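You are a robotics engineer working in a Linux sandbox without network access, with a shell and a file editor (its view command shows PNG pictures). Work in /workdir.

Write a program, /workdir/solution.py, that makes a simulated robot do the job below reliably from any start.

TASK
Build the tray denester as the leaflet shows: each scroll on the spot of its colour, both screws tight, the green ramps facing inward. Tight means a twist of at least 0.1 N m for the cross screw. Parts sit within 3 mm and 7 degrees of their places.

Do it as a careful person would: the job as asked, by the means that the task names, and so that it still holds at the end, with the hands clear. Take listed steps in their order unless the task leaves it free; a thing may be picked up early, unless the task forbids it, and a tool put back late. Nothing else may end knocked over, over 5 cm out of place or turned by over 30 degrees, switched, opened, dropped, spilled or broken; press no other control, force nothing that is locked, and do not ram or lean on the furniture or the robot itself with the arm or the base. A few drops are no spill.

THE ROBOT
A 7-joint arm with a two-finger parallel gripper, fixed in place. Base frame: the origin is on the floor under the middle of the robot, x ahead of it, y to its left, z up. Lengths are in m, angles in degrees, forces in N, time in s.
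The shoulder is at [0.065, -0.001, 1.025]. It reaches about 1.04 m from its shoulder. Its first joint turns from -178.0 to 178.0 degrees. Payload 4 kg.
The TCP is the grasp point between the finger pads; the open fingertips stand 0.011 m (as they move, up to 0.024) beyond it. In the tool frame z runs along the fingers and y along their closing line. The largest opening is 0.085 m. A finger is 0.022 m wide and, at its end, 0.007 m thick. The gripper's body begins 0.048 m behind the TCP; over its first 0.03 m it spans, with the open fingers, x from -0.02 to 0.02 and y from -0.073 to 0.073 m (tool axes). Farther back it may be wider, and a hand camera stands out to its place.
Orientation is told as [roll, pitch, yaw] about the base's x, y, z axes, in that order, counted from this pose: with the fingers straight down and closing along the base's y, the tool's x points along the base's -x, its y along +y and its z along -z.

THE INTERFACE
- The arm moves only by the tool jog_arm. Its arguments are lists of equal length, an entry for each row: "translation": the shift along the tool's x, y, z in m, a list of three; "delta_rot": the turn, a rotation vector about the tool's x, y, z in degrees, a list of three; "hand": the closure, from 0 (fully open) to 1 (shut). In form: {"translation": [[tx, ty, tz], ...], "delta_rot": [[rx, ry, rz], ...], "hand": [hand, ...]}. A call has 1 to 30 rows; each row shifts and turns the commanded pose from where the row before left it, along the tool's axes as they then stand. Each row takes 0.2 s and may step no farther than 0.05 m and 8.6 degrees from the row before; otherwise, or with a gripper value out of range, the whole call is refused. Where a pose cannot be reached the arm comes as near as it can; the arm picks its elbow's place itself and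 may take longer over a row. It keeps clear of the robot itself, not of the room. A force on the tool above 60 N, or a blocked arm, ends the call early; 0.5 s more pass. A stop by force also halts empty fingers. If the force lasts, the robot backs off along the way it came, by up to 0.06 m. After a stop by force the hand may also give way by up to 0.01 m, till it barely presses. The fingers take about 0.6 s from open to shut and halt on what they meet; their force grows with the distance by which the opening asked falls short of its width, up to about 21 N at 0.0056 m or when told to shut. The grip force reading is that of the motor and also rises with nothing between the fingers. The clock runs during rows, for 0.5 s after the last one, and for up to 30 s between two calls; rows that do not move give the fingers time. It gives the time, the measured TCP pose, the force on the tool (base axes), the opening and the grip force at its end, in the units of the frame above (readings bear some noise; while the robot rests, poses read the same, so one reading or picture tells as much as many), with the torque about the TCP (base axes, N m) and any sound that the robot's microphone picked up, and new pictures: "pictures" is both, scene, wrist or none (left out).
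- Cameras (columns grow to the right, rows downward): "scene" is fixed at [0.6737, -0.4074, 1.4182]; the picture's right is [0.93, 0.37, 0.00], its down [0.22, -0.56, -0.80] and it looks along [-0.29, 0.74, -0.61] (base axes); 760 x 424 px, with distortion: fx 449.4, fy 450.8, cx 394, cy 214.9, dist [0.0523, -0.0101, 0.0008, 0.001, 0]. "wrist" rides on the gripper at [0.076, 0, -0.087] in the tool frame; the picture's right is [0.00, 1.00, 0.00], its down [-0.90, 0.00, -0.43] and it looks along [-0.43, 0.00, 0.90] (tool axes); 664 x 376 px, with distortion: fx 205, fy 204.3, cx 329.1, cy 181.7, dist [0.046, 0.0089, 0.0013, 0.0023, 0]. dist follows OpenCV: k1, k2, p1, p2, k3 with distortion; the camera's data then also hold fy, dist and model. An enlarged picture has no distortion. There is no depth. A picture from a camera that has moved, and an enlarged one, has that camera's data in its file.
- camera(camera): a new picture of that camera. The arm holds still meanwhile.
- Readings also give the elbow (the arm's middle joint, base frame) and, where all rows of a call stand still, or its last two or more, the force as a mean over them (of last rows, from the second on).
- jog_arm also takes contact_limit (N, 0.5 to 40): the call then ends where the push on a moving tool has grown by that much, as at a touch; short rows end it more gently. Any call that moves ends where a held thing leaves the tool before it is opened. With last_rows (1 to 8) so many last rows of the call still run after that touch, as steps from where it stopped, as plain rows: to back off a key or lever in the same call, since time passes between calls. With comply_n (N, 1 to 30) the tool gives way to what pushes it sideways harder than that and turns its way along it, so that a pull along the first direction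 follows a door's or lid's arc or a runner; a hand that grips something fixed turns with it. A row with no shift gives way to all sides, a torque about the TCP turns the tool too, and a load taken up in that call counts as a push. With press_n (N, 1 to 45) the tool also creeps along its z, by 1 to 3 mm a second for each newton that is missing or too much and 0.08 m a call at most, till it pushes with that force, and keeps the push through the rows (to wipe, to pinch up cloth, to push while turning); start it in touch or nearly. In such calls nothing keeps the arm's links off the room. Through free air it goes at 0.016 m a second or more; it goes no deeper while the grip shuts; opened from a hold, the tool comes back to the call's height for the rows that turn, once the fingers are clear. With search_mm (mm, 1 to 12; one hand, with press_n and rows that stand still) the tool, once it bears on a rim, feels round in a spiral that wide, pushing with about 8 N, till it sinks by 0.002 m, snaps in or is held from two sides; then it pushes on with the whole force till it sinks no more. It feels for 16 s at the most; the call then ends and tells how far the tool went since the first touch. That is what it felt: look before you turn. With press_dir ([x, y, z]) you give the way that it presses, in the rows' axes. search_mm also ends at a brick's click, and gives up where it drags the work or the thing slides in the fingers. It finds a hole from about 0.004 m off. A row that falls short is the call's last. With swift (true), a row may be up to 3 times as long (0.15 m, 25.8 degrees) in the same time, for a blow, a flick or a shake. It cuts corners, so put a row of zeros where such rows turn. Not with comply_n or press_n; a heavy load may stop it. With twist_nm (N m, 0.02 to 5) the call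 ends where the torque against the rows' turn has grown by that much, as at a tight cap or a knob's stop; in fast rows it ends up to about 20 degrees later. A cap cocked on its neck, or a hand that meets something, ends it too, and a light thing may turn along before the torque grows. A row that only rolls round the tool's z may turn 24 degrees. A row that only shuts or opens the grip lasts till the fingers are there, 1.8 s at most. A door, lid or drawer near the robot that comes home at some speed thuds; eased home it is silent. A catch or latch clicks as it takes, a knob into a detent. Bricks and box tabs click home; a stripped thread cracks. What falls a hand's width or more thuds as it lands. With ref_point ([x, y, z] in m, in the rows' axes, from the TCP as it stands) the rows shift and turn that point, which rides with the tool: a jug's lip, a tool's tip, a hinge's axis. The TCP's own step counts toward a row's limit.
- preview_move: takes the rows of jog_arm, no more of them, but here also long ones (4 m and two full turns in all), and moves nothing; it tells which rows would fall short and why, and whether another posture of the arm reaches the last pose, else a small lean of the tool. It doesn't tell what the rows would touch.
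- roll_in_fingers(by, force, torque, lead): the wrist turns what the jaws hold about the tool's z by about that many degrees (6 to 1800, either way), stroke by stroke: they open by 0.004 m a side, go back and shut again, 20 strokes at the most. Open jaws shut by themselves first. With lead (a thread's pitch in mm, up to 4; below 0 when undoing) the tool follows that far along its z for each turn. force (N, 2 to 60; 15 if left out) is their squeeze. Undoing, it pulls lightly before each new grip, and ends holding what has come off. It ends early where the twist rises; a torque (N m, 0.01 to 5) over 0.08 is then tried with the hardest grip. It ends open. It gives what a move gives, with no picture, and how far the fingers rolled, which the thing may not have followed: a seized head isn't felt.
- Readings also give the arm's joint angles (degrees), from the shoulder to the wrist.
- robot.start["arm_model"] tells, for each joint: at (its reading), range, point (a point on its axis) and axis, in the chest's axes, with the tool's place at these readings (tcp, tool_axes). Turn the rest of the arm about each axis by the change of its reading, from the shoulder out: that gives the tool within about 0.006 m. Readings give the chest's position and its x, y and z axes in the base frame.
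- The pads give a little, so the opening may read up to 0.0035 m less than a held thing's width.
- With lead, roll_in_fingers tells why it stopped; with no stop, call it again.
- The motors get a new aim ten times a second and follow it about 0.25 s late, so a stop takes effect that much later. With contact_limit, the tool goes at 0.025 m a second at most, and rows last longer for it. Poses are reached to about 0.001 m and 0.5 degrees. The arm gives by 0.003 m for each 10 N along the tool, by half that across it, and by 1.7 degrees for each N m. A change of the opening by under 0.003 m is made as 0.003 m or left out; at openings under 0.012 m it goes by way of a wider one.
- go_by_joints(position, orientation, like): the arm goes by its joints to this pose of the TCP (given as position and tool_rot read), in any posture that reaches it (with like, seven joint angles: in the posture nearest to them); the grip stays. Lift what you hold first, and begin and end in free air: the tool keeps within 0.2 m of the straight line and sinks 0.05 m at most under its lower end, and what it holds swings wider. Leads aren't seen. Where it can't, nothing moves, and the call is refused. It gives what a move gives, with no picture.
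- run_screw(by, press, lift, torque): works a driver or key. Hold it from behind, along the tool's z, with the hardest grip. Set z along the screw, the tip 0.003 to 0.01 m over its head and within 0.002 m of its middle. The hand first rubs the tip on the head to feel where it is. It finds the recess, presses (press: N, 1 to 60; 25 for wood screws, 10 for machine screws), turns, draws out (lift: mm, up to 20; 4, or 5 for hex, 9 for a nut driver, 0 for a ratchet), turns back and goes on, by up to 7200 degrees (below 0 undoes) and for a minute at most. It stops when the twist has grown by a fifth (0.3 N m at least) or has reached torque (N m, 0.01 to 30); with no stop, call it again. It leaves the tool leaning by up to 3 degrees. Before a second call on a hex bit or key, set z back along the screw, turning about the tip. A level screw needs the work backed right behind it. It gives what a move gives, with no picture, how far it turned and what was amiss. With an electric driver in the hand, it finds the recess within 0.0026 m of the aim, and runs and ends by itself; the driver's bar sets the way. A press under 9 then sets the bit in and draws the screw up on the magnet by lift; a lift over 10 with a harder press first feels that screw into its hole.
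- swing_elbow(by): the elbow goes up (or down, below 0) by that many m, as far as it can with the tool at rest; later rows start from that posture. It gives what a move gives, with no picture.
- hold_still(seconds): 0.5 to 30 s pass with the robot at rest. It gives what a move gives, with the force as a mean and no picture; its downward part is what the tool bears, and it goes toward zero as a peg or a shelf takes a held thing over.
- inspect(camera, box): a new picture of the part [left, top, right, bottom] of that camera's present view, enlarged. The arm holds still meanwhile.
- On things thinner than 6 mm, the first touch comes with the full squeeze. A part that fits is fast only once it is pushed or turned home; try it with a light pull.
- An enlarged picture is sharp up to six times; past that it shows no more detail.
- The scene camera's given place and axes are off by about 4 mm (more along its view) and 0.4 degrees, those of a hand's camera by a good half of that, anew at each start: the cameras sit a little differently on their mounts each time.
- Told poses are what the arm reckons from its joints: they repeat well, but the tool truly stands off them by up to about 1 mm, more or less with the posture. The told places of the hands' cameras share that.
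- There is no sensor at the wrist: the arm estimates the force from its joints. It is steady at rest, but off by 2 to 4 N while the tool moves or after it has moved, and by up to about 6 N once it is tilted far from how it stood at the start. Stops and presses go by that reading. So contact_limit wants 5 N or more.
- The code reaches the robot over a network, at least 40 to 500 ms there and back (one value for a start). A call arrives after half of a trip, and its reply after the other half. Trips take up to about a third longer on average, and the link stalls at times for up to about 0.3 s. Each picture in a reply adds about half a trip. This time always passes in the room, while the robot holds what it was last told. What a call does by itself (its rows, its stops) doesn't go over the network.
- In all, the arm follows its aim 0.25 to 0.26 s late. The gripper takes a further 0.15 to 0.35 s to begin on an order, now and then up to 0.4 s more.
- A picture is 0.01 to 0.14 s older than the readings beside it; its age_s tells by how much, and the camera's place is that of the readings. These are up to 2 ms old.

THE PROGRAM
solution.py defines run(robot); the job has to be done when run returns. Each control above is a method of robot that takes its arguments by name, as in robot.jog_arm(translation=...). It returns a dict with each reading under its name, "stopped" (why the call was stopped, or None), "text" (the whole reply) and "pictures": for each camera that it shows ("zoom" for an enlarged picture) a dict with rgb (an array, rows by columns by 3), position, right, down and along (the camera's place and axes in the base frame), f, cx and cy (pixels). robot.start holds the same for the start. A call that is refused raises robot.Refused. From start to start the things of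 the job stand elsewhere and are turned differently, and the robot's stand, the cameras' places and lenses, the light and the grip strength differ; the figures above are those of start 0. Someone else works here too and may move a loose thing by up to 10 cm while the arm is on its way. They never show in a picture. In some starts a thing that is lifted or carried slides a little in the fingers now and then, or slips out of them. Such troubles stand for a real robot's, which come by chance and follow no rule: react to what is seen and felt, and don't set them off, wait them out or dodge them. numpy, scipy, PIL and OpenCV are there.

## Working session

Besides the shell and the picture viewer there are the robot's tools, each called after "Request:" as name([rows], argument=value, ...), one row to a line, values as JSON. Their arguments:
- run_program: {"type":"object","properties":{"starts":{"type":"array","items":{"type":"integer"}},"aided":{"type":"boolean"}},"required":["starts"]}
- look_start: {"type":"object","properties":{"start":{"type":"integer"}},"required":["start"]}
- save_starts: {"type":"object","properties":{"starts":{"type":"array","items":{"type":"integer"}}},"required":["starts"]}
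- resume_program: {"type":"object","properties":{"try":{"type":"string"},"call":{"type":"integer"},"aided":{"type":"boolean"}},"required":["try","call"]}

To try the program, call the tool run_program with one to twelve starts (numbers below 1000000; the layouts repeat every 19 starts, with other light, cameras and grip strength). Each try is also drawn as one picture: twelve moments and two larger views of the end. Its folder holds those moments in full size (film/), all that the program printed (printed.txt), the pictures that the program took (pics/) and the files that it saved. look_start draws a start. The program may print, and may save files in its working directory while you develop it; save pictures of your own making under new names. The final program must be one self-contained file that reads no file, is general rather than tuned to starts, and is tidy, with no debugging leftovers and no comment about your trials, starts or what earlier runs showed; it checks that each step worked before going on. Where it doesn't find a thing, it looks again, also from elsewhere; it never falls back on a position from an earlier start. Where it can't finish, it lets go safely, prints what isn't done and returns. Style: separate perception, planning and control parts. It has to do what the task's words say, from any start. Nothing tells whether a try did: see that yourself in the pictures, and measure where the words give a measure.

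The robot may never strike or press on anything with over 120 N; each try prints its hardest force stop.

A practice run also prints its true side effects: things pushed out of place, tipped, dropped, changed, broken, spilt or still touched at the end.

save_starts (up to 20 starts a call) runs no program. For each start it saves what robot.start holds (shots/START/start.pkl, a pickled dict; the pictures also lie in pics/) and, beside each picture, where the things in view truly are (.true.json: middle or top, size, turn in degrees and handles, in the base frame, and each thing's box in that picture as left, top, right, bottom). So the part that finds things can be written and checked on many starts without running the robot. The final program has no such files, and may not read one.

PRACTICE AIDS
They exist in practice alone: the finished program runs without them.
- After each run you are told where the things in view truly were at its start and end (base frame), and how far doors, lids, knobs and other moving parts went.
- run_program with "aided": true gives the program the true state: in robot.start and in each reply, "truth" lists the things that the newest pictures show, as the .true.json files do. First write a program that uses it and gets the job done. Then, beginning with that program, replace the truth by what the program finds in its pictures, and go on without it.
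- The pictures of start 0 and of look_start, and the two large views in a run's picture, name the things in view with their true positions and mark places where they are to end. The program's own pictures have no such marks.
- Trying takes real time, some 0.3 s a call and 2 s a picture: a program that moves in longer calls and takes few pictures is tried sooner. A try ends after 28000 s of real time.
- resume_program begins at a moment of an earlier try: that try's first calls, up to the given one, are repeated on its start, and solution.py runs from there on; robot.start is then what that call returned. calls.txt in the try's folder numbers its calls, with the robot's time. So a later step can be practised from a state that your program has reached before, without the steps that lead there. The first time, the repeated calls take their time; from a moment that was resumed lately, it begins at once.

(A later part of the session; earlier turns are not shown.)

```bash
cd /workdir; cat src/c_perception.py
```

```text
# ======================================================================================
# Perception
# ======================================================================================

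# Hue (from, to), saturation (from, to), brightness (from, to).
COLOURS = {
    "blue": (200, 250, 0.40, 1.0, 0.10, 1.0),
    "yellow": (34, 66, 0.60, 1.0, 0.20, 1.0),
    "green": (95, 165, 0.40, 1.0, 0.10, 1.0),
    "red": (340, 372, 0.50, 1.0, 0.15, 1.0),
    "tan": (15, 70, 0.17, 0.60, 0.15, 1.0),
    "dark": (0, 360, 0.0, 0.50, 0.0, 0.27),
}


def sight_lines(edges, eye):
    return edges[:, None, :3] + (eye - edges[:, None, :3]) * np.geomspace(0.003, 0.9, 70)[:, None]


class View:
    """A picture with its camera's pose: the told one, or that of `mount` on the hand at `tool`."""

    def __init__(self, picture, tool=None, mount=None, opening=0.0):
        if tool is None:
            axes = np.column_stack([picture[name] for name in ("right", "down", "along")])
            self.camera = rigid(Rotation.from_matrix(axes).as_matrix(), 1000 * np.array(picture["position"]))
        else:
            self.camera = tool @ mount
        self.rgb = np.asarray(picture["rgb"], np.float32) / 255
        self.focal = np.array([picture["f"], picture.get("fy", picture["f"])])
        self.middle = np.array([picture["cx"], picture["cy"]])
        self.lens = picture.get("dist")
        self.size = np.array(self.rgb.shape[1::-1])
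        self.tool, self.opening = tool, opening
        self.screens = []  # shapes, with their poses, that may hide what is looked for
        self.fields, self.masks = {}, {}

    def pixels(self, points):
        """Where points, given in the camera's frame, show."""
        depth = np.maximum(points[..., 2], 1e-3)
        a, b = np.clip(points[..., 0] / depth, -5, 5), np.clip(points[..., 1] / depth, -5, 5)
        if self.lens is not None:
            k1, k2, p1, p2, k3 = self.lens
            r = a * a + b * b
            gain = np.maximum(1 + r * (k1 + r * (k2 + r * k3)), 0.7)
            a, b = (a * gain + 2 * p1 * a * b + p2 * (r + 2 * a * a),
                    b * gain + 2 * p2 * a * b + p1 * (r + 2 * b * b))
        return np.stack([a, b], -1) * self.focal + self.middle

    def project(self, points):
        return self.pixels(carry(inverse(self.camera), points))

    def inside(self, pixels, margin=0):
        return ((pixels >= margin) & (pixels <= self.size - 1 - margin)).all(-1)

    @cached_property
    def lab(self):
        lab = cv2.cvtColor(self.rgb, cv2.COLOR_RGB2Lab) * np.float32([1, 1.5, 1.5])
        return cv2.GaussianBlur(lab, (0, 0), 1.0)

    @cached_property
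    def slopes(self):
        return [cv2.Sobel(self.lab, -1, *order, scale=0.25) for order in ((1, 0), (0, 1))]

    @cached_property
    def grain(self):
        """The contrast from which on an edge counts."""
        return max(1.5, 2.5 * float(np.median(length(self.slopes[0], axis=2))))

    @cached_property
    def hsv(self):
        """Hue, saturation and brightness, with the colour cast taken out."""
        rgb = cv2.GaussianBlur(self.rgb, (0, 0), 0.7)
        top, bottom = rgb.max(2), rgb.min(2)
        grey = rgb[(bottom > 0.7 * top) & (top > 0.2) & (top < 0.9)]
        if len(grey) > 1000:
            rgb = rgb / np.median(grey / grey.mean(1, keepdims=True), axis=0)
        return np.moveaxis(cv2.cvtColor(np.clip(rgb, 0, 1), cv2.COLOR_RGB2HSV), -1, 0)

    def mask(self, colour):
        if colour not in self.masks:
            hue, saturation, value = self.hsv
            h0, h1, s0, s1, v0, v1 = COLOURS[colour]
            self.masks[colour] = np.float32(((hue - h0) % 360 <= h1 - h0) & (saturation >= s0) & (saturation <= s1)
                                            & (value >= v0) & (value <= v1))
        return self.masks[colour]

    def visible_edges(self, shape, relative):
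        """The edges that show of a shape whose pose in the camera's frame is `relative`."""
        eye = inverse(relative)[:3, 3]
        edges = shape.edges(eye)
        edges = edges[self.inside(self.pixels(carry(relative, edges[:, :3])), 4)]
        rays = sight_lines(edges, eye)
        hidden = shape.contains(rays).any(1)
        rays = carry(self.camera @ relative, rays)
        for screen, pose in self.screens:
            hidden |= screen.contains(carry(inverse(pose), rays)).any(1)
        if self.tool is not None:
            hidden |= (finger_gap(carry(inverse(self.tool), rays), self.opening) < 0).any(1)
        return edges[~hidden]

    def traces(self, edges, relative):
        """The pixels of edges and the directions across them."""
        here = self.pixels(carry(relative, edges[:, :3]))
        along = unit(self.pixels(carry(relative, edges[:, :3] + 0.1 * edges[:, 3:])) - here)
        return here, along[..., ::-1] * [1, -1]

    def nearest_edges(self, here, across, reach):
        """How far across from each pixel the picture has an edge, and whether it has one."""
        steps = np.arange(-np.ceil(reach) - 1.5, np.ceil(reach) + 1.6, 0.5)
        along = across[:, ::-1] * [1, -1]
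        spots = (here[:, None, None] + across[:, None, None] * steps[:, None, None]
                 + along[:, None, None] * np.array([-1.5, 0, 1.5])[:, None])
        profile = np.stack([map_coordinates(self.lab[..., k], [spots[..., 1], spots[..., 0]], order=1,
                                            mode="nearest").mean(2) for k in range(3)], -1)
        contrast = length(profile[:, 4:] - profile[:, :-4], axis=2)
        before, peak, after, steps = contrast[:, :-2], contrast[:, 1:-1], contrast[:, 2:], steps[3:-3]
        merit = np.sqrt(peak) * np.exp(-(steps / reach) ** 2)
        merit *= (peak >= before) & (peak > after) & (peak > self.grain)
        best = np.arange(len(here)), merit.argmax(1)
        fine = 0.25 * (before - after) / np.minimum(before + after - 2 * peak, -1e-6)
        return (steps + fine)[best], merit[best] > 0

    def scale(self, relative, edges):
        """Pixels to a mm at these edges."""
        return self.focal[0] / np.maximum(carry(relative, edges[:, :3])[:, 2], 20)

    def support(self, shape, pose, slack=0.45):
        """The share of a shape's edges that the picture bears out."""
        relative = inverse(self.camera) @ pose
        edges = self.visible_edges(shape, relative)
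        if len(edges) < 12:
            return 0.0
        tolerance = np.maximum(1.0, slack * self.scale(relative, edges))
        here, across = self.traces(edges, relative)
        offset, found = self.nearest_edges(here, across, tolerance.mean() + 0.5)
        slope_x, slope_y = (cv2.remap(s, np.float32(here + across * offset[:, None])[None], None, cv2.INTER_LINEAR)[0]
                            for s in self.slopes)
        crosswise = length(slope_x * across[:, :1] + slope_y * across[:, 1:], axis=1)
        lengthwise = length(slope_x * across[:, 1:] - slope_y * across[:, :1], axis=1)
        return float(np.mean(found & (abs(offset) < tolerance) & (crosswise > 1.7 * lengthwise)))

    def grain_field(self, blur, point):
        """The doubled direction across the picture's edges, blurred by so many mm at a point."""
        sigma = max(0.7, round(2 * blur * self.scale(inverse(self.camera), point[None])[0]) / 2)
        if sigma not in self.fields:
            gx, gy = self.slopes
            xx, yy, xy = (gx * gx).sum(2), (gy * gy).sum(2), (gx * gy).sum(2)
            weight = 1 / (xx + yy + (2 * self.grain) ** 2)
            self.fields[sigma] = cv2.GaussianBlur(np.dstack([(xx - yy) * weight, 2 * xy * weight]), (0, 0), sigma)
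        return self.fields[sigma]

    def agreement(self, edges, trials, field):
        """How well edges, at each of many poses, run with a field of the picture's edges."""
        scores = []
        for batch in np.array_split(trials, 1 + len(trials) // 2000):
            here, across = self.traces(edges[::1 + len(edges) // 160], inverse(self.camera) @ batch)
            found = cv2.remap(field, np.float32(here), None, cv2.INTER_LINEAR)
            nx, ny = across[..., 0], across[..., 1]
            scores.append((found[..., 0] * (nx * nx - ny * ny) + found[..., 1] * 2 * nx * ny).mean(1))
        return np.concatenate(scores)

    def rank(self, shape, pose, trials, blur):
        """The poses among `trials`, all near `pose`, by how well their edges meet the picture's."""
        edges = self.visible_edges(shape, inverse(self.camera) @ pose)
        if len(edges) < 12:
            return trials
        field = self.grain_field(blur, carry(pose, edges[:, :3]).mean(0))
        return trials[np.argsort(-self.agreement(edges, trials, field))]

    def sample(self, image, points):
        return cv2.remap(image, np.float32(self.project(points)), None, cv2.INTER_LINEAR)


def adjust(views, shape, relatives, spread, reaches):
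    """Fits values so that a shape's edges meet those of the views.

    `relatives(values)` gives the shape's pose in each camera's frame, `spread` how far each value
    may be from zero, and `reaches` how far (mm) edges are looked for in each round.
    """
    spread = np.maximum(spread, 1e-4)
    values = np.zeros(len(spread))
    for reach in reaches:
        matches = []
        for view, relative in zip(views, relatives(values)):
            edges = view.visible_edges(shape, relative)
            if len(edges) < 12:
                return values
            scale = view.scale(relative, edges)
            here, across = view.traces(edges, relative)
            offset, found = view.nearest_edges(here, across, max(1.5, reach * np.median(scale)))
            matches.append((edges[found, :3], (here + across * offset[:, None])[found],
                            (across / scale[:, None])[found]))

        def misfit(trial):
            return np.concatenate([((view.pixels(carry(relative, points)) - target) * across).sum(1)
                                   for view, relative, (points, target, across)
                                   in zip(views, relatives(trial), matches)])

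        error = misfit(values)
        slope = np.column_stack([(misfit(values + 0.01 * step) - error) / 0.01 for step in np.eye(len(values))])
        change = np.zeros(len(values))
        for _ in range(6):
            weight = 1 / (1 + ((error + slope @ change) / (0.3 * reach)) ** 2) / 0.5 ** 2
            change = -np.linalg.solve(slope.T * weight @ slope + np.diag(spread ** -2),
                                      slope.T * weight @ error + values / spread ** 2)
        values += change
    return values


def fit(view, shape, guess, spread, search=(), frame=None):
    """The pose near `guess` at which a shape meets the picture, and the support for it.

    `spread` and `search` are shifts and turns along the axes of `frame` (the shape's own if left
    out): how freely the fit may move, and the values that are tried first.
    """
    frame = guess if frame is None else frame
    own = inverse(frame) @ guess
    starts = [frame]
    if len(search):
        step = max(1.0, min(np.diff(np.unique(search[0])), default=1.0))
        ranked = view.rank(shape, guess, frame @ twist(list(product(*search))) @ own, 0.5 * step)
        probe, starts = shape.outline[::1 + len(shape.outline) // 12], []
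        for trial in ranked[:300]:
            if len(starts) < 3 and all(length(carry(trial, probe) - carry(start @ own, probe), axis=1).max() > 2.5 * step
                                       for start in starts):
                starts.append(trial @ inverse(own))
    results = []
    for start in starts:
        seen = inverse(view.camera) @ start
        values = adjust([view], shape, lambda v: [seen @ twist(v) @ own], spread, (2.0, 1.2, 0.8, 0.6))
        pose = start @ twist(values) @ own
        results.append((pose, view.support(shape, pose)))
    return max(results, key=lambda result: result[1])


def spot(view, pattern, around, radius, yaws, cell=3.0):
    """The likeliest places of a colour pattern on the level of the pose `around`, with scores.

    A pattern lists (colour, height, patches); a patch is (x, y, half length, half width, weight).
    """
    extent = max(np.hypot(abs(x) + a, abs(y) + b) for *_, patches in pattern for x, y, a, b, _ in patches)
    near = np.arange(-np.ceil(extent / cell), np.ceil(extent / cell) + 1) * cell
    wide = np.arange(-np.ceil((radius + extent) / cell), np.ceil((radius + extent) / cell) + 1) * cell
    ground = np.stack(np.meshgrid(wide, wide, [0.0]), -1)[:, :, 0] + around[:3, 3]
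    layers = [view.sample(view.mask(colour), ground + height * UP) for colour, height, _ in pattern]
    grid = np.stack(np.meshgrid(near, near, [0.0]), -1)[:, :, 0]
    best, best_yaw = np.zeros(ground.shape[:2]), np.zeros(ground.shape[:2])
    for yaw in yaws:
        local, score = carry(at(yaw=-yaw), grid), 1.0
        for layer, (_, _, patches) in zip(layers, pattern):
            kernel = 0.0
            for x, y, a, b, weight in patches:
                cover = np.clip((np.array([a, b]) - abs(local[..., :2] - (x, y))) / cell + 0.5, 0, 1).prod(-1)
                kernel = kernel + weight * cover / cover.sum()
            response = cv2.filter2D(layer, -1, np.float32(kernel), borderType=cv2.BORDER_CONSTANT)
            score = score * np.maximum(response, 0.02) ** (1 / len(pattern))
        best_yaw[score > best] = yaw
        best = np.maximum(best, score)
    best[length(ground - around[:3, 3], axis=2) > radius] = 0
    found = []
    while len(found) < 3 and best.max() > 0.2:
        k = np.unravel_index(best.argmax(), best.shape)
        found.append((at(*ground[k], best_yaw[k]), best[k]))
        best[length(ground - ground[k], axis=2) < 0.6 * extent] = 0
    return found


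def sight(view, holder, pattern, around, radius):
    """The spot at which a holder shows in a picture of the hand's camera, or None."""
    yaws = range(0, 360, 4) if holder.pose is None else yaw_of(holder.pose) + np.array(span(72, 4))
    search = span(12, 2), span(12, 2), [0], [0], [0], span(6, 1.5)
    best, needed = None, 0.55
    for (level, _), way in product(spot(view, pattern, around, radius, yaws), holder.ways):
        level = level @ at(yaw=way)
        pose, support = fit(view, holder.shape, level @ holder.lie, (6, 6, 0.01, 0.01, 0.01, 4), search, level)
        if support > needed and view.inside(view.project(carry(pose, holder.shape.outline))).mean() > 0.6:
            best, needed = pose @ inverse(holder.lie), support
    return best


def find_leaflet(views, bench):
    """The pose, behind the middle of the bench, at which a white sheet stands out best along its foot and sides."""
    trials = bench @ at(40, 190) @ twist(list(product(span(160, 8), span(96, 8), [0], [0], [0], span(30, 3))))
    foot = np.linspace(-200, 200, 30)[:, None] * (1, 0, 0)
    side = np.linspace(0.05, 0.95, 12)[:, None] * LEAFLET_SLOPE
    inside = np.vstack([foot + 0.02 * LEAFLET_SLOPE, side + (203, 0, 0), side - (203, 0, 0)])
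    outside = np.vstack([foot - (0, 10, 0), side + (220, 0, 0), side - (220, 0, 0)])
    score = 0
    for view in views:
        lighter, darker = (view.sample(view.lab[..., 0], carry(trials, points)) for points in (inside, outside))
        score = score + (np.clip(lighter - darker, -10, 15) * (darker > 20)).sum(1)
    return trials[score.argmax()]


def has_colour(view, kind, pose):
    """Whether a part that is thought to be at `pose` shows in its own colour there."""
    if not kind.colour:
        return True
    pixels = view.project(carry(pose, kind.shape.outline))
    pixels = np.int32(pixels[view.inside(pixels)])
    wide = cv2.dilate(view.mask(kind.colour), np.ones((7, 7)))
    return len(pixels) > 0 and wide[pixels[:, 1], pixels[:, 0]].mean() > 0.4


def capped(field):
    """A field of edges in which all clear edges count the same."""
    return field / np.maximum(length(field, axis=2, keepdims=True), 0.5)


def core_of(shape):
    """Some points well inside a shape."""
    offsets = some(shape.surface, 40) - shape.middle
    return shape.middle + np.sign(offsets) * np.maximum(abs(offsets) - 4, 0)


def sweep(view, colour, grid, levels, blur):
    """What a view shows at each point of a stack of grids: edges in eight directions, and a colour."""
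    field = capped(view.grain_field(blur, grid.mean((0, 1)) + 30 * UP))
    layers = np.dstack([field, view.mask(colour) - 0.5 if colour else 0 * field[..., 0]])
    stack = np.array([view.sample(100 * layers, grid + level * UP) for level in levels])
    weights = [(np.cos(angle), np.sin(angle), 0) for angle in np.arange(8) * np.pi / 4] + [(0, 0, 2)]
    return [np.int16(stack @ np.float32(weight)) for weight in weights]


def hunt(views, kind, point, radius, relief):
    """Poses in which a part may lie within `radius` of a point, the likeliest first."""
    astray, shape, cell = kind.astray, kind.astray.likenesses[0], kind.astray.cell
    margin = length(shape.outline - shape.middle, axis=1).max() + 2 * cell
    wide, high = int(2 * radius / cell), int((95 if kind is FRAMES else 52) / cell)
    steps = np.arange(wide + 2 * margin / cell + 1) * cell - radius - margin
    grid = np.stack(np.meshgrid(steps + point[0], steps + point[1], [BENCH_HEIGHT - 2 * cell]), -1)[:, :, 0]
    levels = np.arange(high + margin / cell + 1) * 2 * cell
    stacks = [sweep(view, kind.colour, grid, levels, 0.6 * cell) for view in views]
    ground, core = relief.height(grid) - grid[..., 2], core_of(shape)

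    def cells(pose, points):
        return np.round((carry(pose, points[:, :3]) + (margin, margin, 0)) / (cell, cell, 2 * cell)).astype(int)

    found = []
    for attitude in astray.attitudes:
        pose, score = shape.resting(attitude), np.zeros((high, wide, wide), np.int16)
        for view, stack in zip(views, stacks):
            relative = inverse(view.camera) @ at(*point[:2], BENCH_HEIGHT + 20) @ pose
            eye = inverse(relative)[:3, 3]
            edges = some(shape.edges(eye), 150)
            edges = some(edges[~shape.contains(sight_lines(edges, eye)[:, ::2]).any(1)], 50)
            across = view.traces(edges, relative)[1]
            probes = list(zip(np.round(np.arctan2(across[:, 1], across[:, 0]) * 8 / np.pi).astype(int) % 8,
                              cells(pose, edges)))
            if astray.tinted:
                probes += [(8, place) for place in cells(pose, some(np.vstack(astray.tinted), 20))]
            for layer, (x, y, z) in probes:
                score += stack[layer][z:z + high, y:y + wide, x:x + wide]
        lowest = np.max([ground[y:y + wide, x:x + wide] - levels[z + 1] for x, y, z in cells(pose, core)], axis=0)
        score[levels[:high, None, None] < lowest] = 0
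        for _ in range(3):
            z, y, x = np.unravel_index(score.argmax(), score.shape)
            found.append((score[z, y, x], at(*grid[y, x] + (margin, margin, levels[z])) @ pose))
            near = int(20 / cell)
            score[:, max(y - near, 0):y + near, max(x - near, 0):x + near] = 0
    poses = np.array([pose for _, pose in sorted(found, key=lambda item: -item[0])])
    features = np.c_[(poses[:, :3, :3] * astray.extent).reshape(-1, 9), carry(poses, shape.middle[None])[:, 0]]
    return list(poses[thinned(features, 5 * cell)])


def merits(views, kind, shape, trials, blur):
    """How well views bear out a part at each of some poses that are near the first; 1 is the most."""
    total, counts = 0.0, []
    for view in views:
        relative = inverse(view.camera) @ trials[0]
        edges = view.visible_edges(shape, relative)
        if len(edges) >= 20:
            score = view.agreement(edges, trials, capped(view.grain_field(blur, trials[0, :3, 3])))
            if kind.astray.tinted:
                inside = carry(trials, some(np.vstack(kind.astray.tinted), 40)[:, :3])
                score = 0.7 * score + 0.3 * (2 * view.sample(view.mask(kind.colour), inside).mean(1) - 1)
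            total = total + len(edges) * score
            counts.append(len(edges))
    if len(counts) < 2:
        return np.zeros(len(trials))
    return total / max(sum(counts), 0.35 * len(views) * len(shape.edges(np.array([300.0, 0, 300]))))


def polish(views, kind, pose):
    """The pose near this one that views bear out best for a part, and its merit."""
    astray, dice, results = kind.astray, np.random.default_rng(0), []
    levers = np.sqrt(np.sum(np.square(astray.extent)) - np.square(astray.extent))
    spread = astray.cell * np.r_[1, 1, 1, np.degrees(1 / np.maximum(levers, 4))]
    for shape in astray.likenesses:
        for share in (1.5, 1, 1, 0.6, 0.6, 0.4, 0.3):
            changes = np.vstack([np.zeros(6), dice.normal(size=(250, 6)) * spread * share])
            trials = pose @ at(*shape.middle) @ twist(changes) @ at(*-shape.middle)
            scores = merits(views, kind, shape, trials, astray.cell * (0.6 if share > 0.5 else 0.3))
            pose = trials[scores.argmax()]
        results.append(scores.max())
    return pose, np.mean(results)


def recognise(views, kind, point, radius, relief, niches):
    """The merits and poses in which a part may lie near a point, the best first.

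    It rests on the relief and can't reach into it, unless it is at one of the poses in `niches`.
    """
    for view in views:
        view.screens = [(relief, np.eye(4))]
    found = []
    for niche in niches:
        if length((niche[:3, 3] - point)[:2]) < radius:
            pose, merit = polish(views, kind, niche)
            if length(pose[:2, 3] - niche[:2, 3]) < 4:
                found.append((merit + 0.03, pose))
    for guess in hunt(views, kind, point, radius, relief)[:40]:
        pose, merit = polish(views, kind, guess)
        if relief.headroom(carry(pose, core_of(kind.whole))) > -3 and kind.astray.tilt(pose) < 42:
            floating = relief.headroom(carry(pose, kind.whole.surface), 2) > 7
            found.append((merit - 0.15 * floating, pose))
    return sorted(found, key=lambda item: -item[0])


def with_spin(views, kind, pose):
    """An upright scroll's pose, turned to where the end of its coil makes a step in its outline."""
    rings = np.array([circle(0, 0, 29.9, radius, radius / 57.2)[:, :3] for radius in (16.8, 17.3, 17.8)])
    way, best, needed = kind.shape.solids[-1].way, 0, 0.25
    for view in views:
        seen = fit(view, kind.shape, pose, (1, 1, 0.01, 0.01, 0.01, 0.01))[0]
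        tint = np.median(view.sample(view.lab, carry(seen, rings * (0.65, 0.65, 1.14))), axis=(0, 1))[1:]
        cover = np.clip(view.sample(view.lab, carry(seen, rings))[..., 1:] @ tint / (tint @ tint), 0, 0.8).mean(0)
        step = np.mean([np.roll(cover, way * k) - np.roll(cover, -way * k) for k in range(1, 11)], axis=0)
        if step.max() > needed:
            best, needed = step.argmax() * 360 / len(step), step.max()
    return pose @ at(yaw=best)


def calibrate(views, guess, mount):
    """The base's pose and the camera's pose on the hand, from views of the bare base."""
    search = span(9, 1.5), span(9, 1.5), span(9, 3), [0], [0], span(4, 1)
    probe = BASE.outline[::25]
    fits = [fit(view, BASE, guess, (5, 5, 5, 0.5, 0.5, 3), search) for view in views]
    if min(support for _, support in fits) < 0.45:
        raise Trouble("the base doesn't show clearly")
    spread = np.array([4, 4, 5, 0.4, 0.4, 0.4, 20, 20, 20, 0.01, 0.01, 10])

    def misfit(values):
        on_hand, base = mount @ twist(values[:6]), guess @ twist(values[6:])
        return np.r_[np.ravel([carry(view.tool @ on_hand @ inverse(view.camera) @ pose, probe) - carry(base, probe)
                               for view, (pose, _) in zip(views, fits)]), values / spread]

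    values = least_squares(misfit, np.zeros(12)).x
    return refine(views, guess @ twist(values[6:]), mount @ twist(values[:6]), 5.0)


def refine(views, base, mount, height_play):
    """The same, from values that are nearly right; the base's height moves by about `height_play`.

    In each view the hand may stand a little off its told place.
    """
    def relatives(values):
        return [inverse(view.tool @ at(*off) @ mount @ twist(values[:6])) @ base @ twist(values[6:12])
                for view, off in zip(views, values[12:].reshape(-1, 3))]

    spread = (2, 2, 5, 0.5, 0.5, 0.5, 2, 2, height_play, 0.001, 0.001, 1) + (0.5, 0.5, 0.5) * len(views)
    values = adjust(views, BASE, relatives, spread, (1.5, 1.0, 0.7, 0.6))
    return base @ twist(values[6:12]), mount @ twist(values[:6])


class Eyes:
    """Takes the pictures."""

    def __init__(self, arm):
        self.arm, self.wide = arm, View(arm.reading["pictures"]["wrist"])
        self.mount = inverse(arm.pose) @ self.wide.camera

    def scene(self):
        return View(self.arm.picture("scene"))

    def wrist(self, shape=None, pose=None, margin=8):
        """A view from the hand, enlarged to show a shape at a pose if these are given."""
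        frame = None
        if shape is not None:
            points = carry(inverse(self.arm.pose @ self.mount) @ pose, shape.outline)
            size = self.wide.size
            pixels = np.clip(self.wide.pixels(points), 0, size)
            needed = np.ptp(pixels, axis=0) + 2 * margin * self.wide.focal / max(points[:, 2].mean(), 50)
            half = size / 2 * max((needed / size).max(), 1 / 6)
            if half[0] < 0.45 * size[0]:
                middle = np.clip((pixels.min(0) + pixels.max(0)) / 2, half, size - half)
                frame = np.r_[middle - half, middle + half].tolist()
        return View(self.arm.picture("wrist", frame), self.arm.pose, self.mount, self.arm.opening)
```

```bash
cd /workdir; cat src/d_planning.py
```

```text
# ======================================================================================
# Planning
# ======================================================================================

SHOULDER = np.array([60.0, 0.0, 1025.0])
UPPER_ARM, FOREARM = 420.8, 314.3
WRIST = 309.0          # from the TCP back to the wrist's middle
REACH = 728.0          # from the shoulder to the wrist's middle
EASY_REACH = 716.0
CLEAR_HEIGHT = BENCH_HEIGHT + 214
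HOVER = 70.0
APPROACH_GAP = 13.0    # how much wider than a part the fingers come down
RELEASE_GAP = 9.0
LEFT_TO_FALL = 0.45    # the share of a hole's depth that a part slides down by itself
NEVER = 1000.0         # the cost of what can't be done


def wrist_of(tool):
    return tool[:3, 3] - WRIST * tool[:3, 2] - SHOULDER


def stretch(tool):
    x, y, z = wrist_of(tool)
    return np.hypot(np.hypot(x, y) - 5, z)


def bearing(vector):
    return np.degrees(np.arctan2(vector[1], vector[0]))


def lean_and_heading(tool):
    """A hand's orientation as a turn about the upright, followed by a lean about a level axis."""
    lean = unit(np.cross(-UP, tool[:3, 2])) * angle_between(-UP, tool[:3, 2])
    return lean, yaw_of(inverse(turn(*lean)) @ tool @ DOWN)


def roll_of(tool):
    """About where the last joint stands."""
    return wrapped(180 - bearing(wrist_of(tool)) + lean_and_heading(tool)[1])


def wrist_joints(tool):
    """How far the last three joints are turned, with the elbow straight up."""
    wrist = wrist_of(tool)
    side, far = unit(np.cross(UP, wrist)), length(wrist)
    drop = np.arccos(np.clip((far ** 2 + FOREARM ** 2 - UPPER_ARM ** 2) / (2 * far * FOREARM), -1, 1))
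    forearm = np.cos(drop) * unit(wrist) + np.sin(drop) * np.cross(side, unit(wrist))
    hinge = np.cross(forearm, tool[:3, 2])
    return angle_between(side, hinge), angle_between(forearm, tool[:3, 2]), angle_between(hinge, -tool[:3, 1])


def strain(tool, rise):
    """How awkward it is for the arm to come down by `rise` to a pose."""
    near, far = sorted((stretch(tool), stretch(raised(tool, rise))))
    swivel, bend, roll = wrist_joints(tool)
    roll = max(roll, abs(roll_of(tool)))
    excess = np.maximum([2 * (far - EASY_REACH), roll - 125, swivel - 65, bend - 105, 35 - bend], 0)
    return 0.5 * excess.sum() + 0.03 * roll + NEVER * (far > REACH or near < 330 or roll > 165 or bend > 116 or swivel > 95)


def within_reach(tool):
    """The pose, drawn toward the robot as far as it has to be."""
    x, y, z = wrist_of(tool)
    excess = np.hypot(x, y) - 5 - np.sqrt(max(REACH ** 2 - z ** 2, 0))
    return at(*-max(excess, 0) * unit(np.array([x, y]))) @ tool


def route(start, goal, step, roll=None):
    """Poses on the straight way to a goal. With `roll`, where the last joint stands, it turns as that joint can."""
    (lean_0, heading_0), (lean_1, heading_1) = lean_and_heading(start), lean_and_heading(goal)
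    rough = 0 if roll is None else roll_of(goal) - roll + wrapped(bearing(wrist_of(goal)) - bearing(wrist_of(start)))
    sweep = rough + wrapped(heading_1 - heading_0 - rough)
    shift = goal[:3, 3] - start[:3, 3]
    count = int(max(length(shift) / step, np.hypot(length(lean_1 - lean_0), sweep) / 7.5)) + 1
    return [at(*start[:3, 3] + share * shift) @ turn(*lean_0 + share * (lean_1 - lean_0))
            @ at(yaw=heading_0 + share * sweep) @ DOWN for share in np.arange(1, count + 1) / count]


def look_pose(point, distance=330.0):
    """A pose from which the hand's camera has a point well in view, leaning only if it is far."""
    outward = at(*point, bearing(point - SHOULDER) + 180) @ DOWN
    for lean in range(0, 41, 5):
        tool = outward @ turn(y=lean) @ at(-25, 0, 87 - distance)
        if stretch(tool) < EASY_REACH:
            break
    return within_reach(tool)


def survey_poses(point):
    """Poses from which the hand's camera sees a point from three sides."""
    above = at(*point[:2], max(CLEAR_HEIGHT, point[2] + 100), bearing(point - SHOULDER) + 180)
    return [above @ at(yaw=yaw) @ DOWN @ at(x=60) for yaw in (-115, 0, 115)]


def search_points(point, radius):
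    """A point, and points round it that are far enough from the robot, for views of this radius."""
    point = np.r_[point[:2], BENCH_HEIGHT + 30]
    ring = [point + 1.6 * radius * at(yaw=bearing(point - SHOULDER) + yaw)[:3, 0] for yaw in (0, 60, -60, 120, -120, 180)]
    return [point] + [other for other in ring if length((other - SHOULDER)[:2]) > 300]


def easiest(options, burden):
    """The one of (cost, option) pairs that costs least with its burden, and that sum."""
    best, least = None, NEVER
    for cost, option in sorted(options, key=lambda pair: pair[0]):
        if cost < least:
            cost += burden(option)
            if cost < least:
                best, least = option, cost
    return best, least


def slant_of(held):
    """By how much the held driver points aside from the fingers, away from the hand's camera."""
    return np.degrees(np.arctan2(held[0, 2], -held[2, 2]))


def pivot_poses(base, held, slant):
    """The hand's poses that swing the driver between the pads to a slant, its tip against a slot's wall.

    The first two lead down into the base's opening and the last one leads off the wall.
    """
    pivot = carry(held, np.array([[0, 0, DRIVER_GRIP]]))[0]
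    side, arm_length = np.sign(slant_of(held) - slant), DRIVER_GRIP - 7

    def pose(angle, back=0.0):
        tip_way = turn(y=-angle / 3)[:3, :3] @ -UP
        point = np.array([side * (SLOT_WALL - 3 - back), 0, 8]) - arm_length * tip_way
        return base @ at(*point) @ DOWN @ turn(y=2 * angle / 3) @ at(*-pivot)

    angles = np.linspace(slant_of(held), slant, 3 + int(abs(slant_of(held) - slant) / 4))
    return [raised(pose(angles[0], 20), 55), pose(angles[0], 20)] + [pose(a) for a in angles] + [pose(slant, 12)]


def driving_frame(point, yaw, tip):
    """A frame at a point whose z leads up to the wrist: upright, or leaning just enough to reach."""
    outward = unit((point - SHOULDER) * [1, 1, 0])
    for lean in np.arange(0, 6, 0.5):
        frame = at(*point) @ turn(*lean * np.cross(outward, UP)) @ at(yaw=yaw)
        if stretch(driving_pose(frame, tip, 14)) < REACH - 3:
            break
    return frame


def driving_pose(frame, tip, height, yaw=0.0):
    """The hand's pose with both its wrist and the driver's tip on the z axis of a frame."""
    aligned = turn(*np.degrees(np.cross(unit(tip + WRIST * UP), UP)))
    return frame @ at(z=height, yaw=yaw) @ DOWN @ aligned @ at(*-tip)


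class Workplace:
    """What is known of where things are."""

    def __init__(self):
        self.base = self.leaflet = None
        self.parts, self.driver = parts_list(), driver_part()
        self.holders = list(dict.fromkeys(part.holder for part in self.parts + [self.driver]))
        self.stage = self.holders[0]  # the flat board, on which parts are laid to be gripped anew
        self.failed = []              # the hand's poses at which something went wrong

    def pose_of(self, part):
        return self.base @ part.seat if part.placed else part.holder.pose @ part.rest

    def relief(self, *left_out):
        holders = [holder for holder in self.holders if holder.pose is not None]
        parts = [part for part in self.parts + [self.driver] if part.placed or part.at_rest and part.holder in holders]
        return Relief([(shape, pose) for shape, pose in ((BASE, self.base), (LEAFLET, self.leaflet)) if pose is not None]
                      + [(holder.body, holder.pose) for holder in holders if holder.body and holder not in left_out]
                      + [(part.kind.whole, self.pose_of(part)) for part in parts if part not in left_out], BENCH_HEIGHT)

    def homes(self, part):
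        """The poses, with costs, in which a part can go back into its holder or into a like part's empty place."""
        places = [other.rest for other in self.parts + [self.driver] if other.kind is part.kind and not other.at_rest]
        return [(0.03 * abs(way), part.holder.pose @ turned_about(place[:3, 3], (0, 0, way), place))
                for place, way in product(places, part.kind.astray.ways)]


@dataclass(eq=False)
class Grip:
    """The hand at `tool` closes from `opening` to `width` on a part, which then sits in it as `held`."""
    tool: np.ndarray
    held: np.ndarray
    width: float
    opening: float


class Planner:
    """Chooses grips and ways among the things of a workplace, as they stand."""

    def __init__(self, workplace, *left_out):
        self.workplace, self.relief = workplace, workplace.relief(*left_out)

    def way(self, start, goal, roll, opening, part=None):
        """Poses on the way to a goal: high up for the empty hand, and low with a part, which may slip."""
        hand, step = hand_points(round(opening)), 30 if part is None else 15
        track = [start] + route(start, goal, step, roll)
        poses = self.skimming(track, hand, CLEAR_HEIGHT - FINGERTIP) if part is None else self.low_way(track, hand, part)
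        corners = [start, poses[0]] + poses + [poses[-1], goal]
        return [within_reach(pose) for a, b in zip(corners, corners[1:]) for pose in route(a, b, 1.5 * step)] + [goal]

    def low_way(self, track, hand, part):
        """The track, bent across the bench so that the part has the least far to fall."""
        body, across = carry(part.held, part.kind.whole.surface), self.workplace.base[:3, 1]
        share, shift = np.linspace(0, 1, len(track)), across @ (track[-1] - track[0])[:3, 3]
        swerve = np.minimum(np.minimum(np.arange(len(track)), 2) / 2, 3 * (1 - share))
        level, ways = min(track[0][2, 3], track[-1][2, 3]), []
        for power, aside in product((1, 2, 4, -2, -4), (0, -16)):
            bent = share ** power if power > 0 else 1 - (1 - share) ** -power
            poses = [at(*across * more + (level - pose[2, 3]) * UP) @ pose
                     for pose, more in zip(track, shift * (bent - share) + aside * swerve)]
            poses = self.skimming(poses, np.vstack([hand, body]), BENCH_HEIGHT + 42)
            middles = carry(np.array(poses), body.mean(0)[None])[:, 0]
            ways.append((np.mean(middles[:, 2] - self.relief.height(middles)) + 0.5 * abs(power) - 0.2 * aside, poses))
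        return min(ways, key=lambda way: way[0])[1]

    def skimming(self, poses, points, floor):
        """Poses, raised till points of the tool's frame pass well over the relief and over a floor."""
        for _ in range(2):
            moved = [carry(within_reach(pose), points) for pose in poses]
            needed = [pose[2, 3] + max(15 - self.relief.headroom(there, 5), floor - there[:, 2].min(), 0)
                      for pose, there in zip(poses, moved)]
            poses = [raised(pose, height - pose[2, 3]) for pose, height in zip(poses, maximum_filter1d(needed, 3))]
        return poses

    def lack(self, tool, *openings):
        """By how much the hand has to be raised from a pose to touch nothing."""
        return max(0, 1.5 - min(self.relief.headroom(carry(tool, hand_points(round(opening))), 2) for opening in openings))

    def burden(self, tool, rise, opening):
        """How awkward, how cramped and how doubtful it is for the hand to come down by `rise` to a pose."""
        cost = strain(tool, rise)
        if cost >= NEVER:
            return cost
        near = self.relief.points[length(self.relief.points - tool[:3, 3], axis=1) < 220]
        gap = min(hand_gap(carry(inverse(raised(tool, height)), near), opening).min(initial=99)
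                  for height in (0, 15, 30, 50, 70))
        failures = sum(length(untwist(inverse(tool) @ other)) < 20 for other in self.workplace.failed)
        return cost + 4 * max(5 - gap, 0) + 30 * failures

    def seating(self, part, held):
        """The easiest of the poses in which a held part fits its seat, and its burden."""
        kind, seat = part.kind, self.workplace.base @ part.seat
        return easiest([(0, seat @ at(yaw=spin)) for spin in kind.spins],
                       lambda pose: self.burden(pose @ inverse(held), kind.depth + 15, kind.width + RELEASE_GAP))

    def upright_grip(self, part, pose):
        """The grip that is easiest both for taking a part that stands upright and for seating it, or None."""
        kind, options = part.kind, []
        opening = kind.width + APPROACH_GAP
        for hand, cost in kind.grips if angle_between(pose[:3, 2], UP) < 8 else ():
            lack = self.lack(pose @ hand, opening, kind.width)
            tool = raised(pose @ hand, lack)
            if lack < kind.astray.shallower:
                options.append((cost + 2 * lack, Grip(tool, inverse(tool) @ pose, kind.width, opening)))
        return easiest(options, lambda grip: self.burden(grip.tool, HOVER, opening) + self.seating(part, grip.held)[1])[0]

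    def driver_grip(self, spot_pose):
        """A grip across the lying driver's handle, with the hand's camera over its butt, or None."""
        opening, options = DRIVER_WIDTH + APPROACH_GAP, []
        tips = np.array([(11 * i, (opening / 2 + 7) * j, 23.3) for i, j in CORNERS])
        for roll, pitch in product(span(21, 3), span(24, 6)):
            hand = at(z=16.2) @ DOWN @ turn(x=roll) @ turn(y=pitch)
            pad = max(10, (2.5 - carry(hand, tips)[:, 2].min()) / -hand[2, 2])
            tool = spot_pose @ hand @ at(z=-pad)
            options.append((0.3 * np.hypot(roll, pitch) + (pad - 10) + NEVER * (pad > 19),
                            Grip(tool, inverse(tool) @ spot_pose @ DRIVER_LYING, DRIVER_WIDTH, opening)))
        return easiest(options, lambda grip: self.burden(grip.tool, 40, opening))[0]

    def loose_grips(self, kind, pose, pinches):
        """The grips, with costs, that the hand has room for on a part in any pose.

        They close along a level line; the pads turn the part to it.
        """
        if kind.astray.round and abs(pose[2, 2]) < 0.7:
            pose = pose @ at(yaw=bearing(pose[2]))
        found = []
        for frame, width, pinch_cost in pinches:
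            point, line = (pose @ frame)[:3, 3], (pose @ frame)[:3, 1]
            tilt = 90 - angle_between(line, UP)
            taken = turned_about(point, tilt * unit(np.cross(UP, line)), pose)
            body = carry(taken, kind.whole.surface[::3])
            ways = product((APPROACH_GAP, 6), (-90, 90), span(63, 9), span(7, 7)) if abs(tilt) < 35 else ()
            for gap, side, pitch, shift in ways:
                opening = width + gap + 0.25 * abs(tilt)
                tool = at(*point, bearing(line) + side) @ at(x=shift) @ DOWN @ turn(y=pitch) @ at(z=-12)
                tool = raised(tool, self.lack(tool, opening, width))
                x, _, z = carry(inverse(tool), point[None])[0]
                bite = min(11 - abs(x), 23.3 - z)
                if bite >= 2 and hand_gap(carry(inverse(tool), body), 85).min() > 2:
                    cost = pinch_cost + 0.3 * abs(tilt) + APPROACH_GAP - gap + 0.005 * pitch ** 2 + 40 / bite
                    found.append((cost + self.burden(tool, 40, opening), Grip(tool, inverse(tool) @ taken, width, opening)))
        return [(cost, grip) for cost, grip in found if cost < NEVER]

    def setting(self, kind, grip, goals, above):
        """The easiest of the goals over which, by `above`, a gripped part can be let go, and its burden."""
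        def burden(goal):
            tool, opening = raised(goal, above) @ inverse(grip.held), grip.width + RELEASE_GAP
            lean = angle_between(tool[:3, 2], -UP)
            if lean > 66 or self.lack(tool, opening, grip.width) > 0.5:
                return NEVER
            return 0.005 * lean ** 2 + self.burden(tool, 40, opening)

        return easiest(goals, burden)

    def homing(self, part, grips):
        """The easiest of the grips with which a part goes back to its holder, and that burden."""
        homes, above = self.workplace.homes(part), LEFT_TO_FALL * part.kind.astray.hole
        upright = [(cost, grip) for cost, grip in grips
                   if angle_between((homes[0][1] @ inverse(grip.held))[:3, 2], -UP) < 66]
        return easiest(sorted(upright, key=lambda pair: pair[0])[:40],
                       lambda grip: self.setting(part.kind, grip, homes, above)[1])

    def layings(self, part):
        """The poses, with costs, in which a part can lie on the flat board to be gripped anew."""
        kind, board, found = part.kind, self.workplace.stage.pose, []
        for (rank, lie), x, y, yaw in product(enumerate(kind.astray.lays), (99, 33, -33), (-35, 20), range(0, 360, 30)):
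            pose = board @ at(x, y, 20, yaw) @ kind.whole.resting(lie)
            if self.relief.headroom(carry(pose, kind.whole.surface), 12) > -1:
                found.append((20 * rank + 0.05 * abs(x) + 0.1 * abs(y), pose))
        return found

    def retrieval(self, part, pose):
        """How to take a stray part, and the pose in which to lay it down if that grip can't take it home."""
        kind = part.kind
        grips = self.loose_grips(kind, pose, kind.astray.pinches)
        grip, _ = self.homing(part, grips)
        if grip is not None:
            return grip, None
        layings = self.layings(part)
        for _ in range(8):
            grip, _ = easiest(sorted(grips, key=lambda pair: pair[0])[:12],
                              lambda grip: self.setting(kind, grip, layings, 0)[1])
            if grip is None:
                break
            goal, _ = self.setting(kind, grip, layings, 0)
            if self.homing(part, self.loose_grips(kind, goal, kind.astray.pinches[:2]))[0] is not None:
                return grip, goal
            layings = [(cost, other) for cost, other in layings if not np.allclose(other[:3, :3], goal[:3, :3])]
        return None, None

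    def dragging(self, part, pose):
        """Where the shut fingers press on a part that they can't grip, and where they draw it to, or None."""
        body = carry(pose, part.kind.whole.surface)
        top, axis = body[body[:, 2] > body[:, 2].max() - 2].mean(0), pose[:3, np.argmax(part.kind.astray.extent)]
        options = []
        for way, yaw in product(range(0, 360, 30), ROUND):
            toward = at(yaw=way)[:3, 0]
            tool = at(*top + 3 * toward + FINGERTIP * UP, yaw) @ DOWN
            end = at(*30 * toward) @ tool
            if min(self.relief.headroom(body + far * toward) for far in (10, 20, 30)) > -3:
                there = body + 30 * toward
                crowding = np.mean(self.relief.height(there, 20) > there[:, 2] + 2)
                cost = 60 * crowding + 15 * abs(axis @ toward) - 10 * toward @ self.workplace.base[:3, 1]
                options.append((30 + cost + NEVER * (self.lack(tool, 0) + self.lack(end, 0) > 0), (tool, end)))
        return easiest(options, lambda option: self.burden(option[0], 40, 0))[0]
```

```bash
cd /workdir; cat src/e_control.py; cat dev/wrap.py
```

```text
# ======================================================================================
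# Control
# ======================================================================================

class Arm:
    """Moves the arm and the fingers. Rows count from the commanded pose, which `aim` keeps track of."""

    def __init__(self, robot):
        self.robot, self.reading = robot, robot.start
        self.aim = self.pose
        self.closure = 0.0
        self.load = None  # the width of what the fingers should be holding

    @property
    def pose(self):
        axes = Rotation.from_euler("xyz", self.reading["tool_rot"], degrees=True).as_matrix()
        return rigid(axes, 1000 * np.array(self.reading["position"])) @ DOWN

    @property
    def opening(self):
        return 1000 * self.reading["gripper_width"]

    @property
    def roll(self):
        return self.reading["joint angles"][6]

    def call(self, name, aim, loaded=False, **arguments):
        """Runs a control that should leave the tool at `aim`; tells why it stopped, if it did.

        Unless the arm gives under a load, what it misses by is put down to the commanded pose.
        """
        try:
            self.reading = getattr(self.robot, name)(**arguments)
        except self.robot.Refused as refusal:
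            raise Trouble(f"the robot refused a move: {refusal}") from None
        stopped, off = self.reading["stopped"], untwist(inverse(aim) @ self.pose)
        astray = (abs(off) > (1.5, 1.5, 3, 0.7, 0.7, 0.7)).any()
        self.aim = aim @ twist(off * (1 if stopped else 0 if loaded else 1 if astray else 0.2))
        if self.load and ("left the tool" in (stopped or "") or abs(self.opening - self.load) > 4):
            self.load = None
            raise Trouble("it has slipped from the fingers")
        return stopped

    def picture(self, camera, frame=None):
        if frame is None:
            return self.robot.camera(camera=camera)["pictures"][camera]
        return self.robot.inspect(camera=camera, box=frame)["pictures"]["zoom"]

    def follow(self, poses, **options):
        """Goes through poses, a row for each; tells why it stopped, if it did."""
        rows = np.array([untwist(inverse(a) @ b) for a, b in zip([self.aim] + poses, poses)])
        for batch in np.array_split(np.arange(len(rows)), -(-len(rows) // 30)):
            stopped = self.call("jog_arm", poses[batch[-1]], translation=(rows[batch, :3] / 1000).tolist(),
                                delta_rot=rows[batch, 3:].tolist(), hand=[self.closure] * len(batch), **options)
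            if stopped:
                return stopped
        return None

    def go(self, poses):
        """Goes through poses in free air."""
        stopped = self.follow(poses)
        if stopped:
            raise Trouble(f"a move was cut short: {stopped}")

    def move(self, goal, step=20.0):
        self.go(route(self.aim, goal, step))

    def swing(self, goal):
        """A straight move that turns the way round that the last joint can go."""
        self.go(route(self.aim, goal, 30, self.roll))

    def settle(self, goal, step=20.0):
        """A straight move that has to end at its goal, and that notes how far the arm sags there."""
        for _ in range(3):
            self.move(goal, step)
            self.aim[2, 3] = self.pose[2, 3]
            if length(self.pose[:2, 3] - goal[:2, 3]) < 1.2 and abs(self.pose[2, 3] - goal[2, 3]) < 3:
                return
        if length(self.pose[:3, 3] - goal[:3, 3]) > 3:
            raise Trouble("the arm doesn't get there")

    def rise(self, height, step=6.0):
        self.move(within_reach(raised(self.aim, height)), step)

    def feel(self, goal, limit):
        """A slow move straight down that ends at a touch; tells how far above its goal the hand stays."""
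        stopped = self.follow(route(self.aim, goal, 3.0), loaded=True, contact_limit=limit)
        short = self.pose[2, 3] - goal[2, 3]
        self.aim = raised(goal, short if stopped else 0)
        return short

    def lift_elbow(self):
        if abs(self.reading["joint angles"][2]) > 35:
            self.call("swing_elbow", self.aim, by=0.4)

    def open_to(self, width):
        self.closure, self.load = float(np.clip(1 - width / 85, 0, 1)), None
        self.follow([self.aim])

    def close_on(self, width):
        """Shuts the fingers; tells whether they hold something of this width."""
        self.open_to(0)
        if abs(self.opening - width) < 3:
            self.load = self.opening
        return self.load is not None

    def roll_in(self, angle):
        """Turns a held screw in with the fingers, which end open."""
        self.load = None
        self.call("roll_in_fingers", self.aim, by=angle, lead=1)

    def pause(self):
        self.call("hold_still", self.aim, loaded=True, seconds=0.5)

    def twist_felt(self):
        """The twist (N m) with which the work resists a clockwise turn."""
        readings = []
        for _ in range(4):
            self.pause()
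            readings.append(self.reading["wrist_torque"][2])
        return np.mean(readings)




# ---------------- development wrapper (not part of the final program)
import pickle as _pk, time as _tm, traceback as _tb, sys as _sys
_LOG = []; _N = [0]; _OUT = []
def _note(*a):
    _OUT.append(' '.join(str(x) for x in a))
_print = print
def print(*a):
    _note('>>', *a); _print(*a)
_fit = fit
_NAMES = {id(v): k for k, v in list(globals().items()) if isinstance(v, Shape)}
_NAMES.update({id(k.shape): c.upper() for c, k in SCROLLS.items()})
def fit(view, shape, guess, spread, search=(), frame=None):
    pose, support = _fit(view, shape, guess, spread, search, frame)
    fr = guess if frame is None else frame
    d = untwist(inverse(fr) @ pose @ inverse(guess) @ fr)
    _note('   fit', _sys._getframe(1).f_code.co_name, _NAMES.get(id(shape)), 'pic', _N[0] - 1, 'sup %.2f' % support, 'd', np.round(d, 1).tolist(), 'at', np.round(pose[:3, 3], 1).tolist())
    _LOG[-1]['fits'].append((_NAMES.get(id(shape)), pose, support, guess, view.camera, view.tool, view.opening))
    return pose, support
class _Robot:
    def __init__(s, r): s.r = r; s.start = r.start; s.Refused = r.Refused; s.k = 0; s.last = r.start
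    def __getattr__(s, name):
        def call(**kw):
            r = getattr(s.r, name)(**kw); s.k += 1
            if name in ('camera', 'inspect'):
                pic = dict(list(r['pictures'].values())[0])
                pic['jpg'] = cv2.imencode('.jpg', pic.pop('rgb'), [cv2.IMWRITE_JPEG_QUALITY, 95])[1]
                _LOG.append(dict(pic=pic, call=s.k, cam=kw['camera'], fits=[], truth=r.get('truth'), position=s.last['position'], tool_rot=s.last['tool_rot'], width=s.last['gripper_width'])); _N[0] += 1
            else:
                s.last = r
                f = _sys._getframe(2); st = []
                while f and len(st) < 3 and f.f_code.co_name != 'build': st.append(f.f_code.co_name); f = f.f_back
                _note(s.k, 't%.0f' % r['time'], name if name != 'jog_arm' else '', '<'.join(x for x in st if x != 'follow'), np.round(np.array(r['position']) * 1000, 1).tolist(), r['tool_rot'], 'w%.1f' % (r['gripper_width'] * 1000), 'F', r['force'], 'j3,7', r['joint angles'][2], r['joint angles'][6], ('STOP ' + r['stopped'][:110]) if r['stopped'] else '', ('SOUND ' + str(r['sound'])) if r.get('sound') else '', ('rolled %s' % r['fingers rolled']) if 'fingers rolled' in r else '')
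                if name == "hold_still": _OUT[-1] = '   Tz %s' % r['wrist_torque'][2]
            return r
        return call
_run = run; _init = Job.__init__; _JOB = []
def _jinit(self, robot):
    _init(self, robot); _JOB.append(self)
    if 'RESUME' in globals(): RESUME(self)
Job.__init__ = _jinit
def run(robot):
    t = _tm.time()
    try: _run(_Robot(robot))
    except Exception: print(_tb.format_exc())
    finally:
        j = _JOB[-1]
        if j.workplace.base is not None: _note("base", np.round(untwist(j.workplace.base), 3).tolist(), 'mount', np.round(untwist(j.scout.eyes.mount), 3).tolist())
        _pk.dump(_LOG, open('log.pkl', 'wb')); open('log.txt', 'w').write('\n'.join(_OUT) + '\n')
        _print('real %.0f s, robot %.0f s, placed %d, pictures %d' % (_tm.time() - t, j.arm.reading['time'], sum(p.placed for p in j.workplace.parts), _N[0]))
_einit = Eyes.__init__
def _e(self, arm):
    if 'wrist' not in (arm.reading.get('pictures') or {}): arm.reading = dict(arm.reading, pictures={'wrist': arm.robot.r.camera(camera='wrist')['pictures']['wrist']})
    _einit(self, arm)
Eyes.__init__ = _e
```

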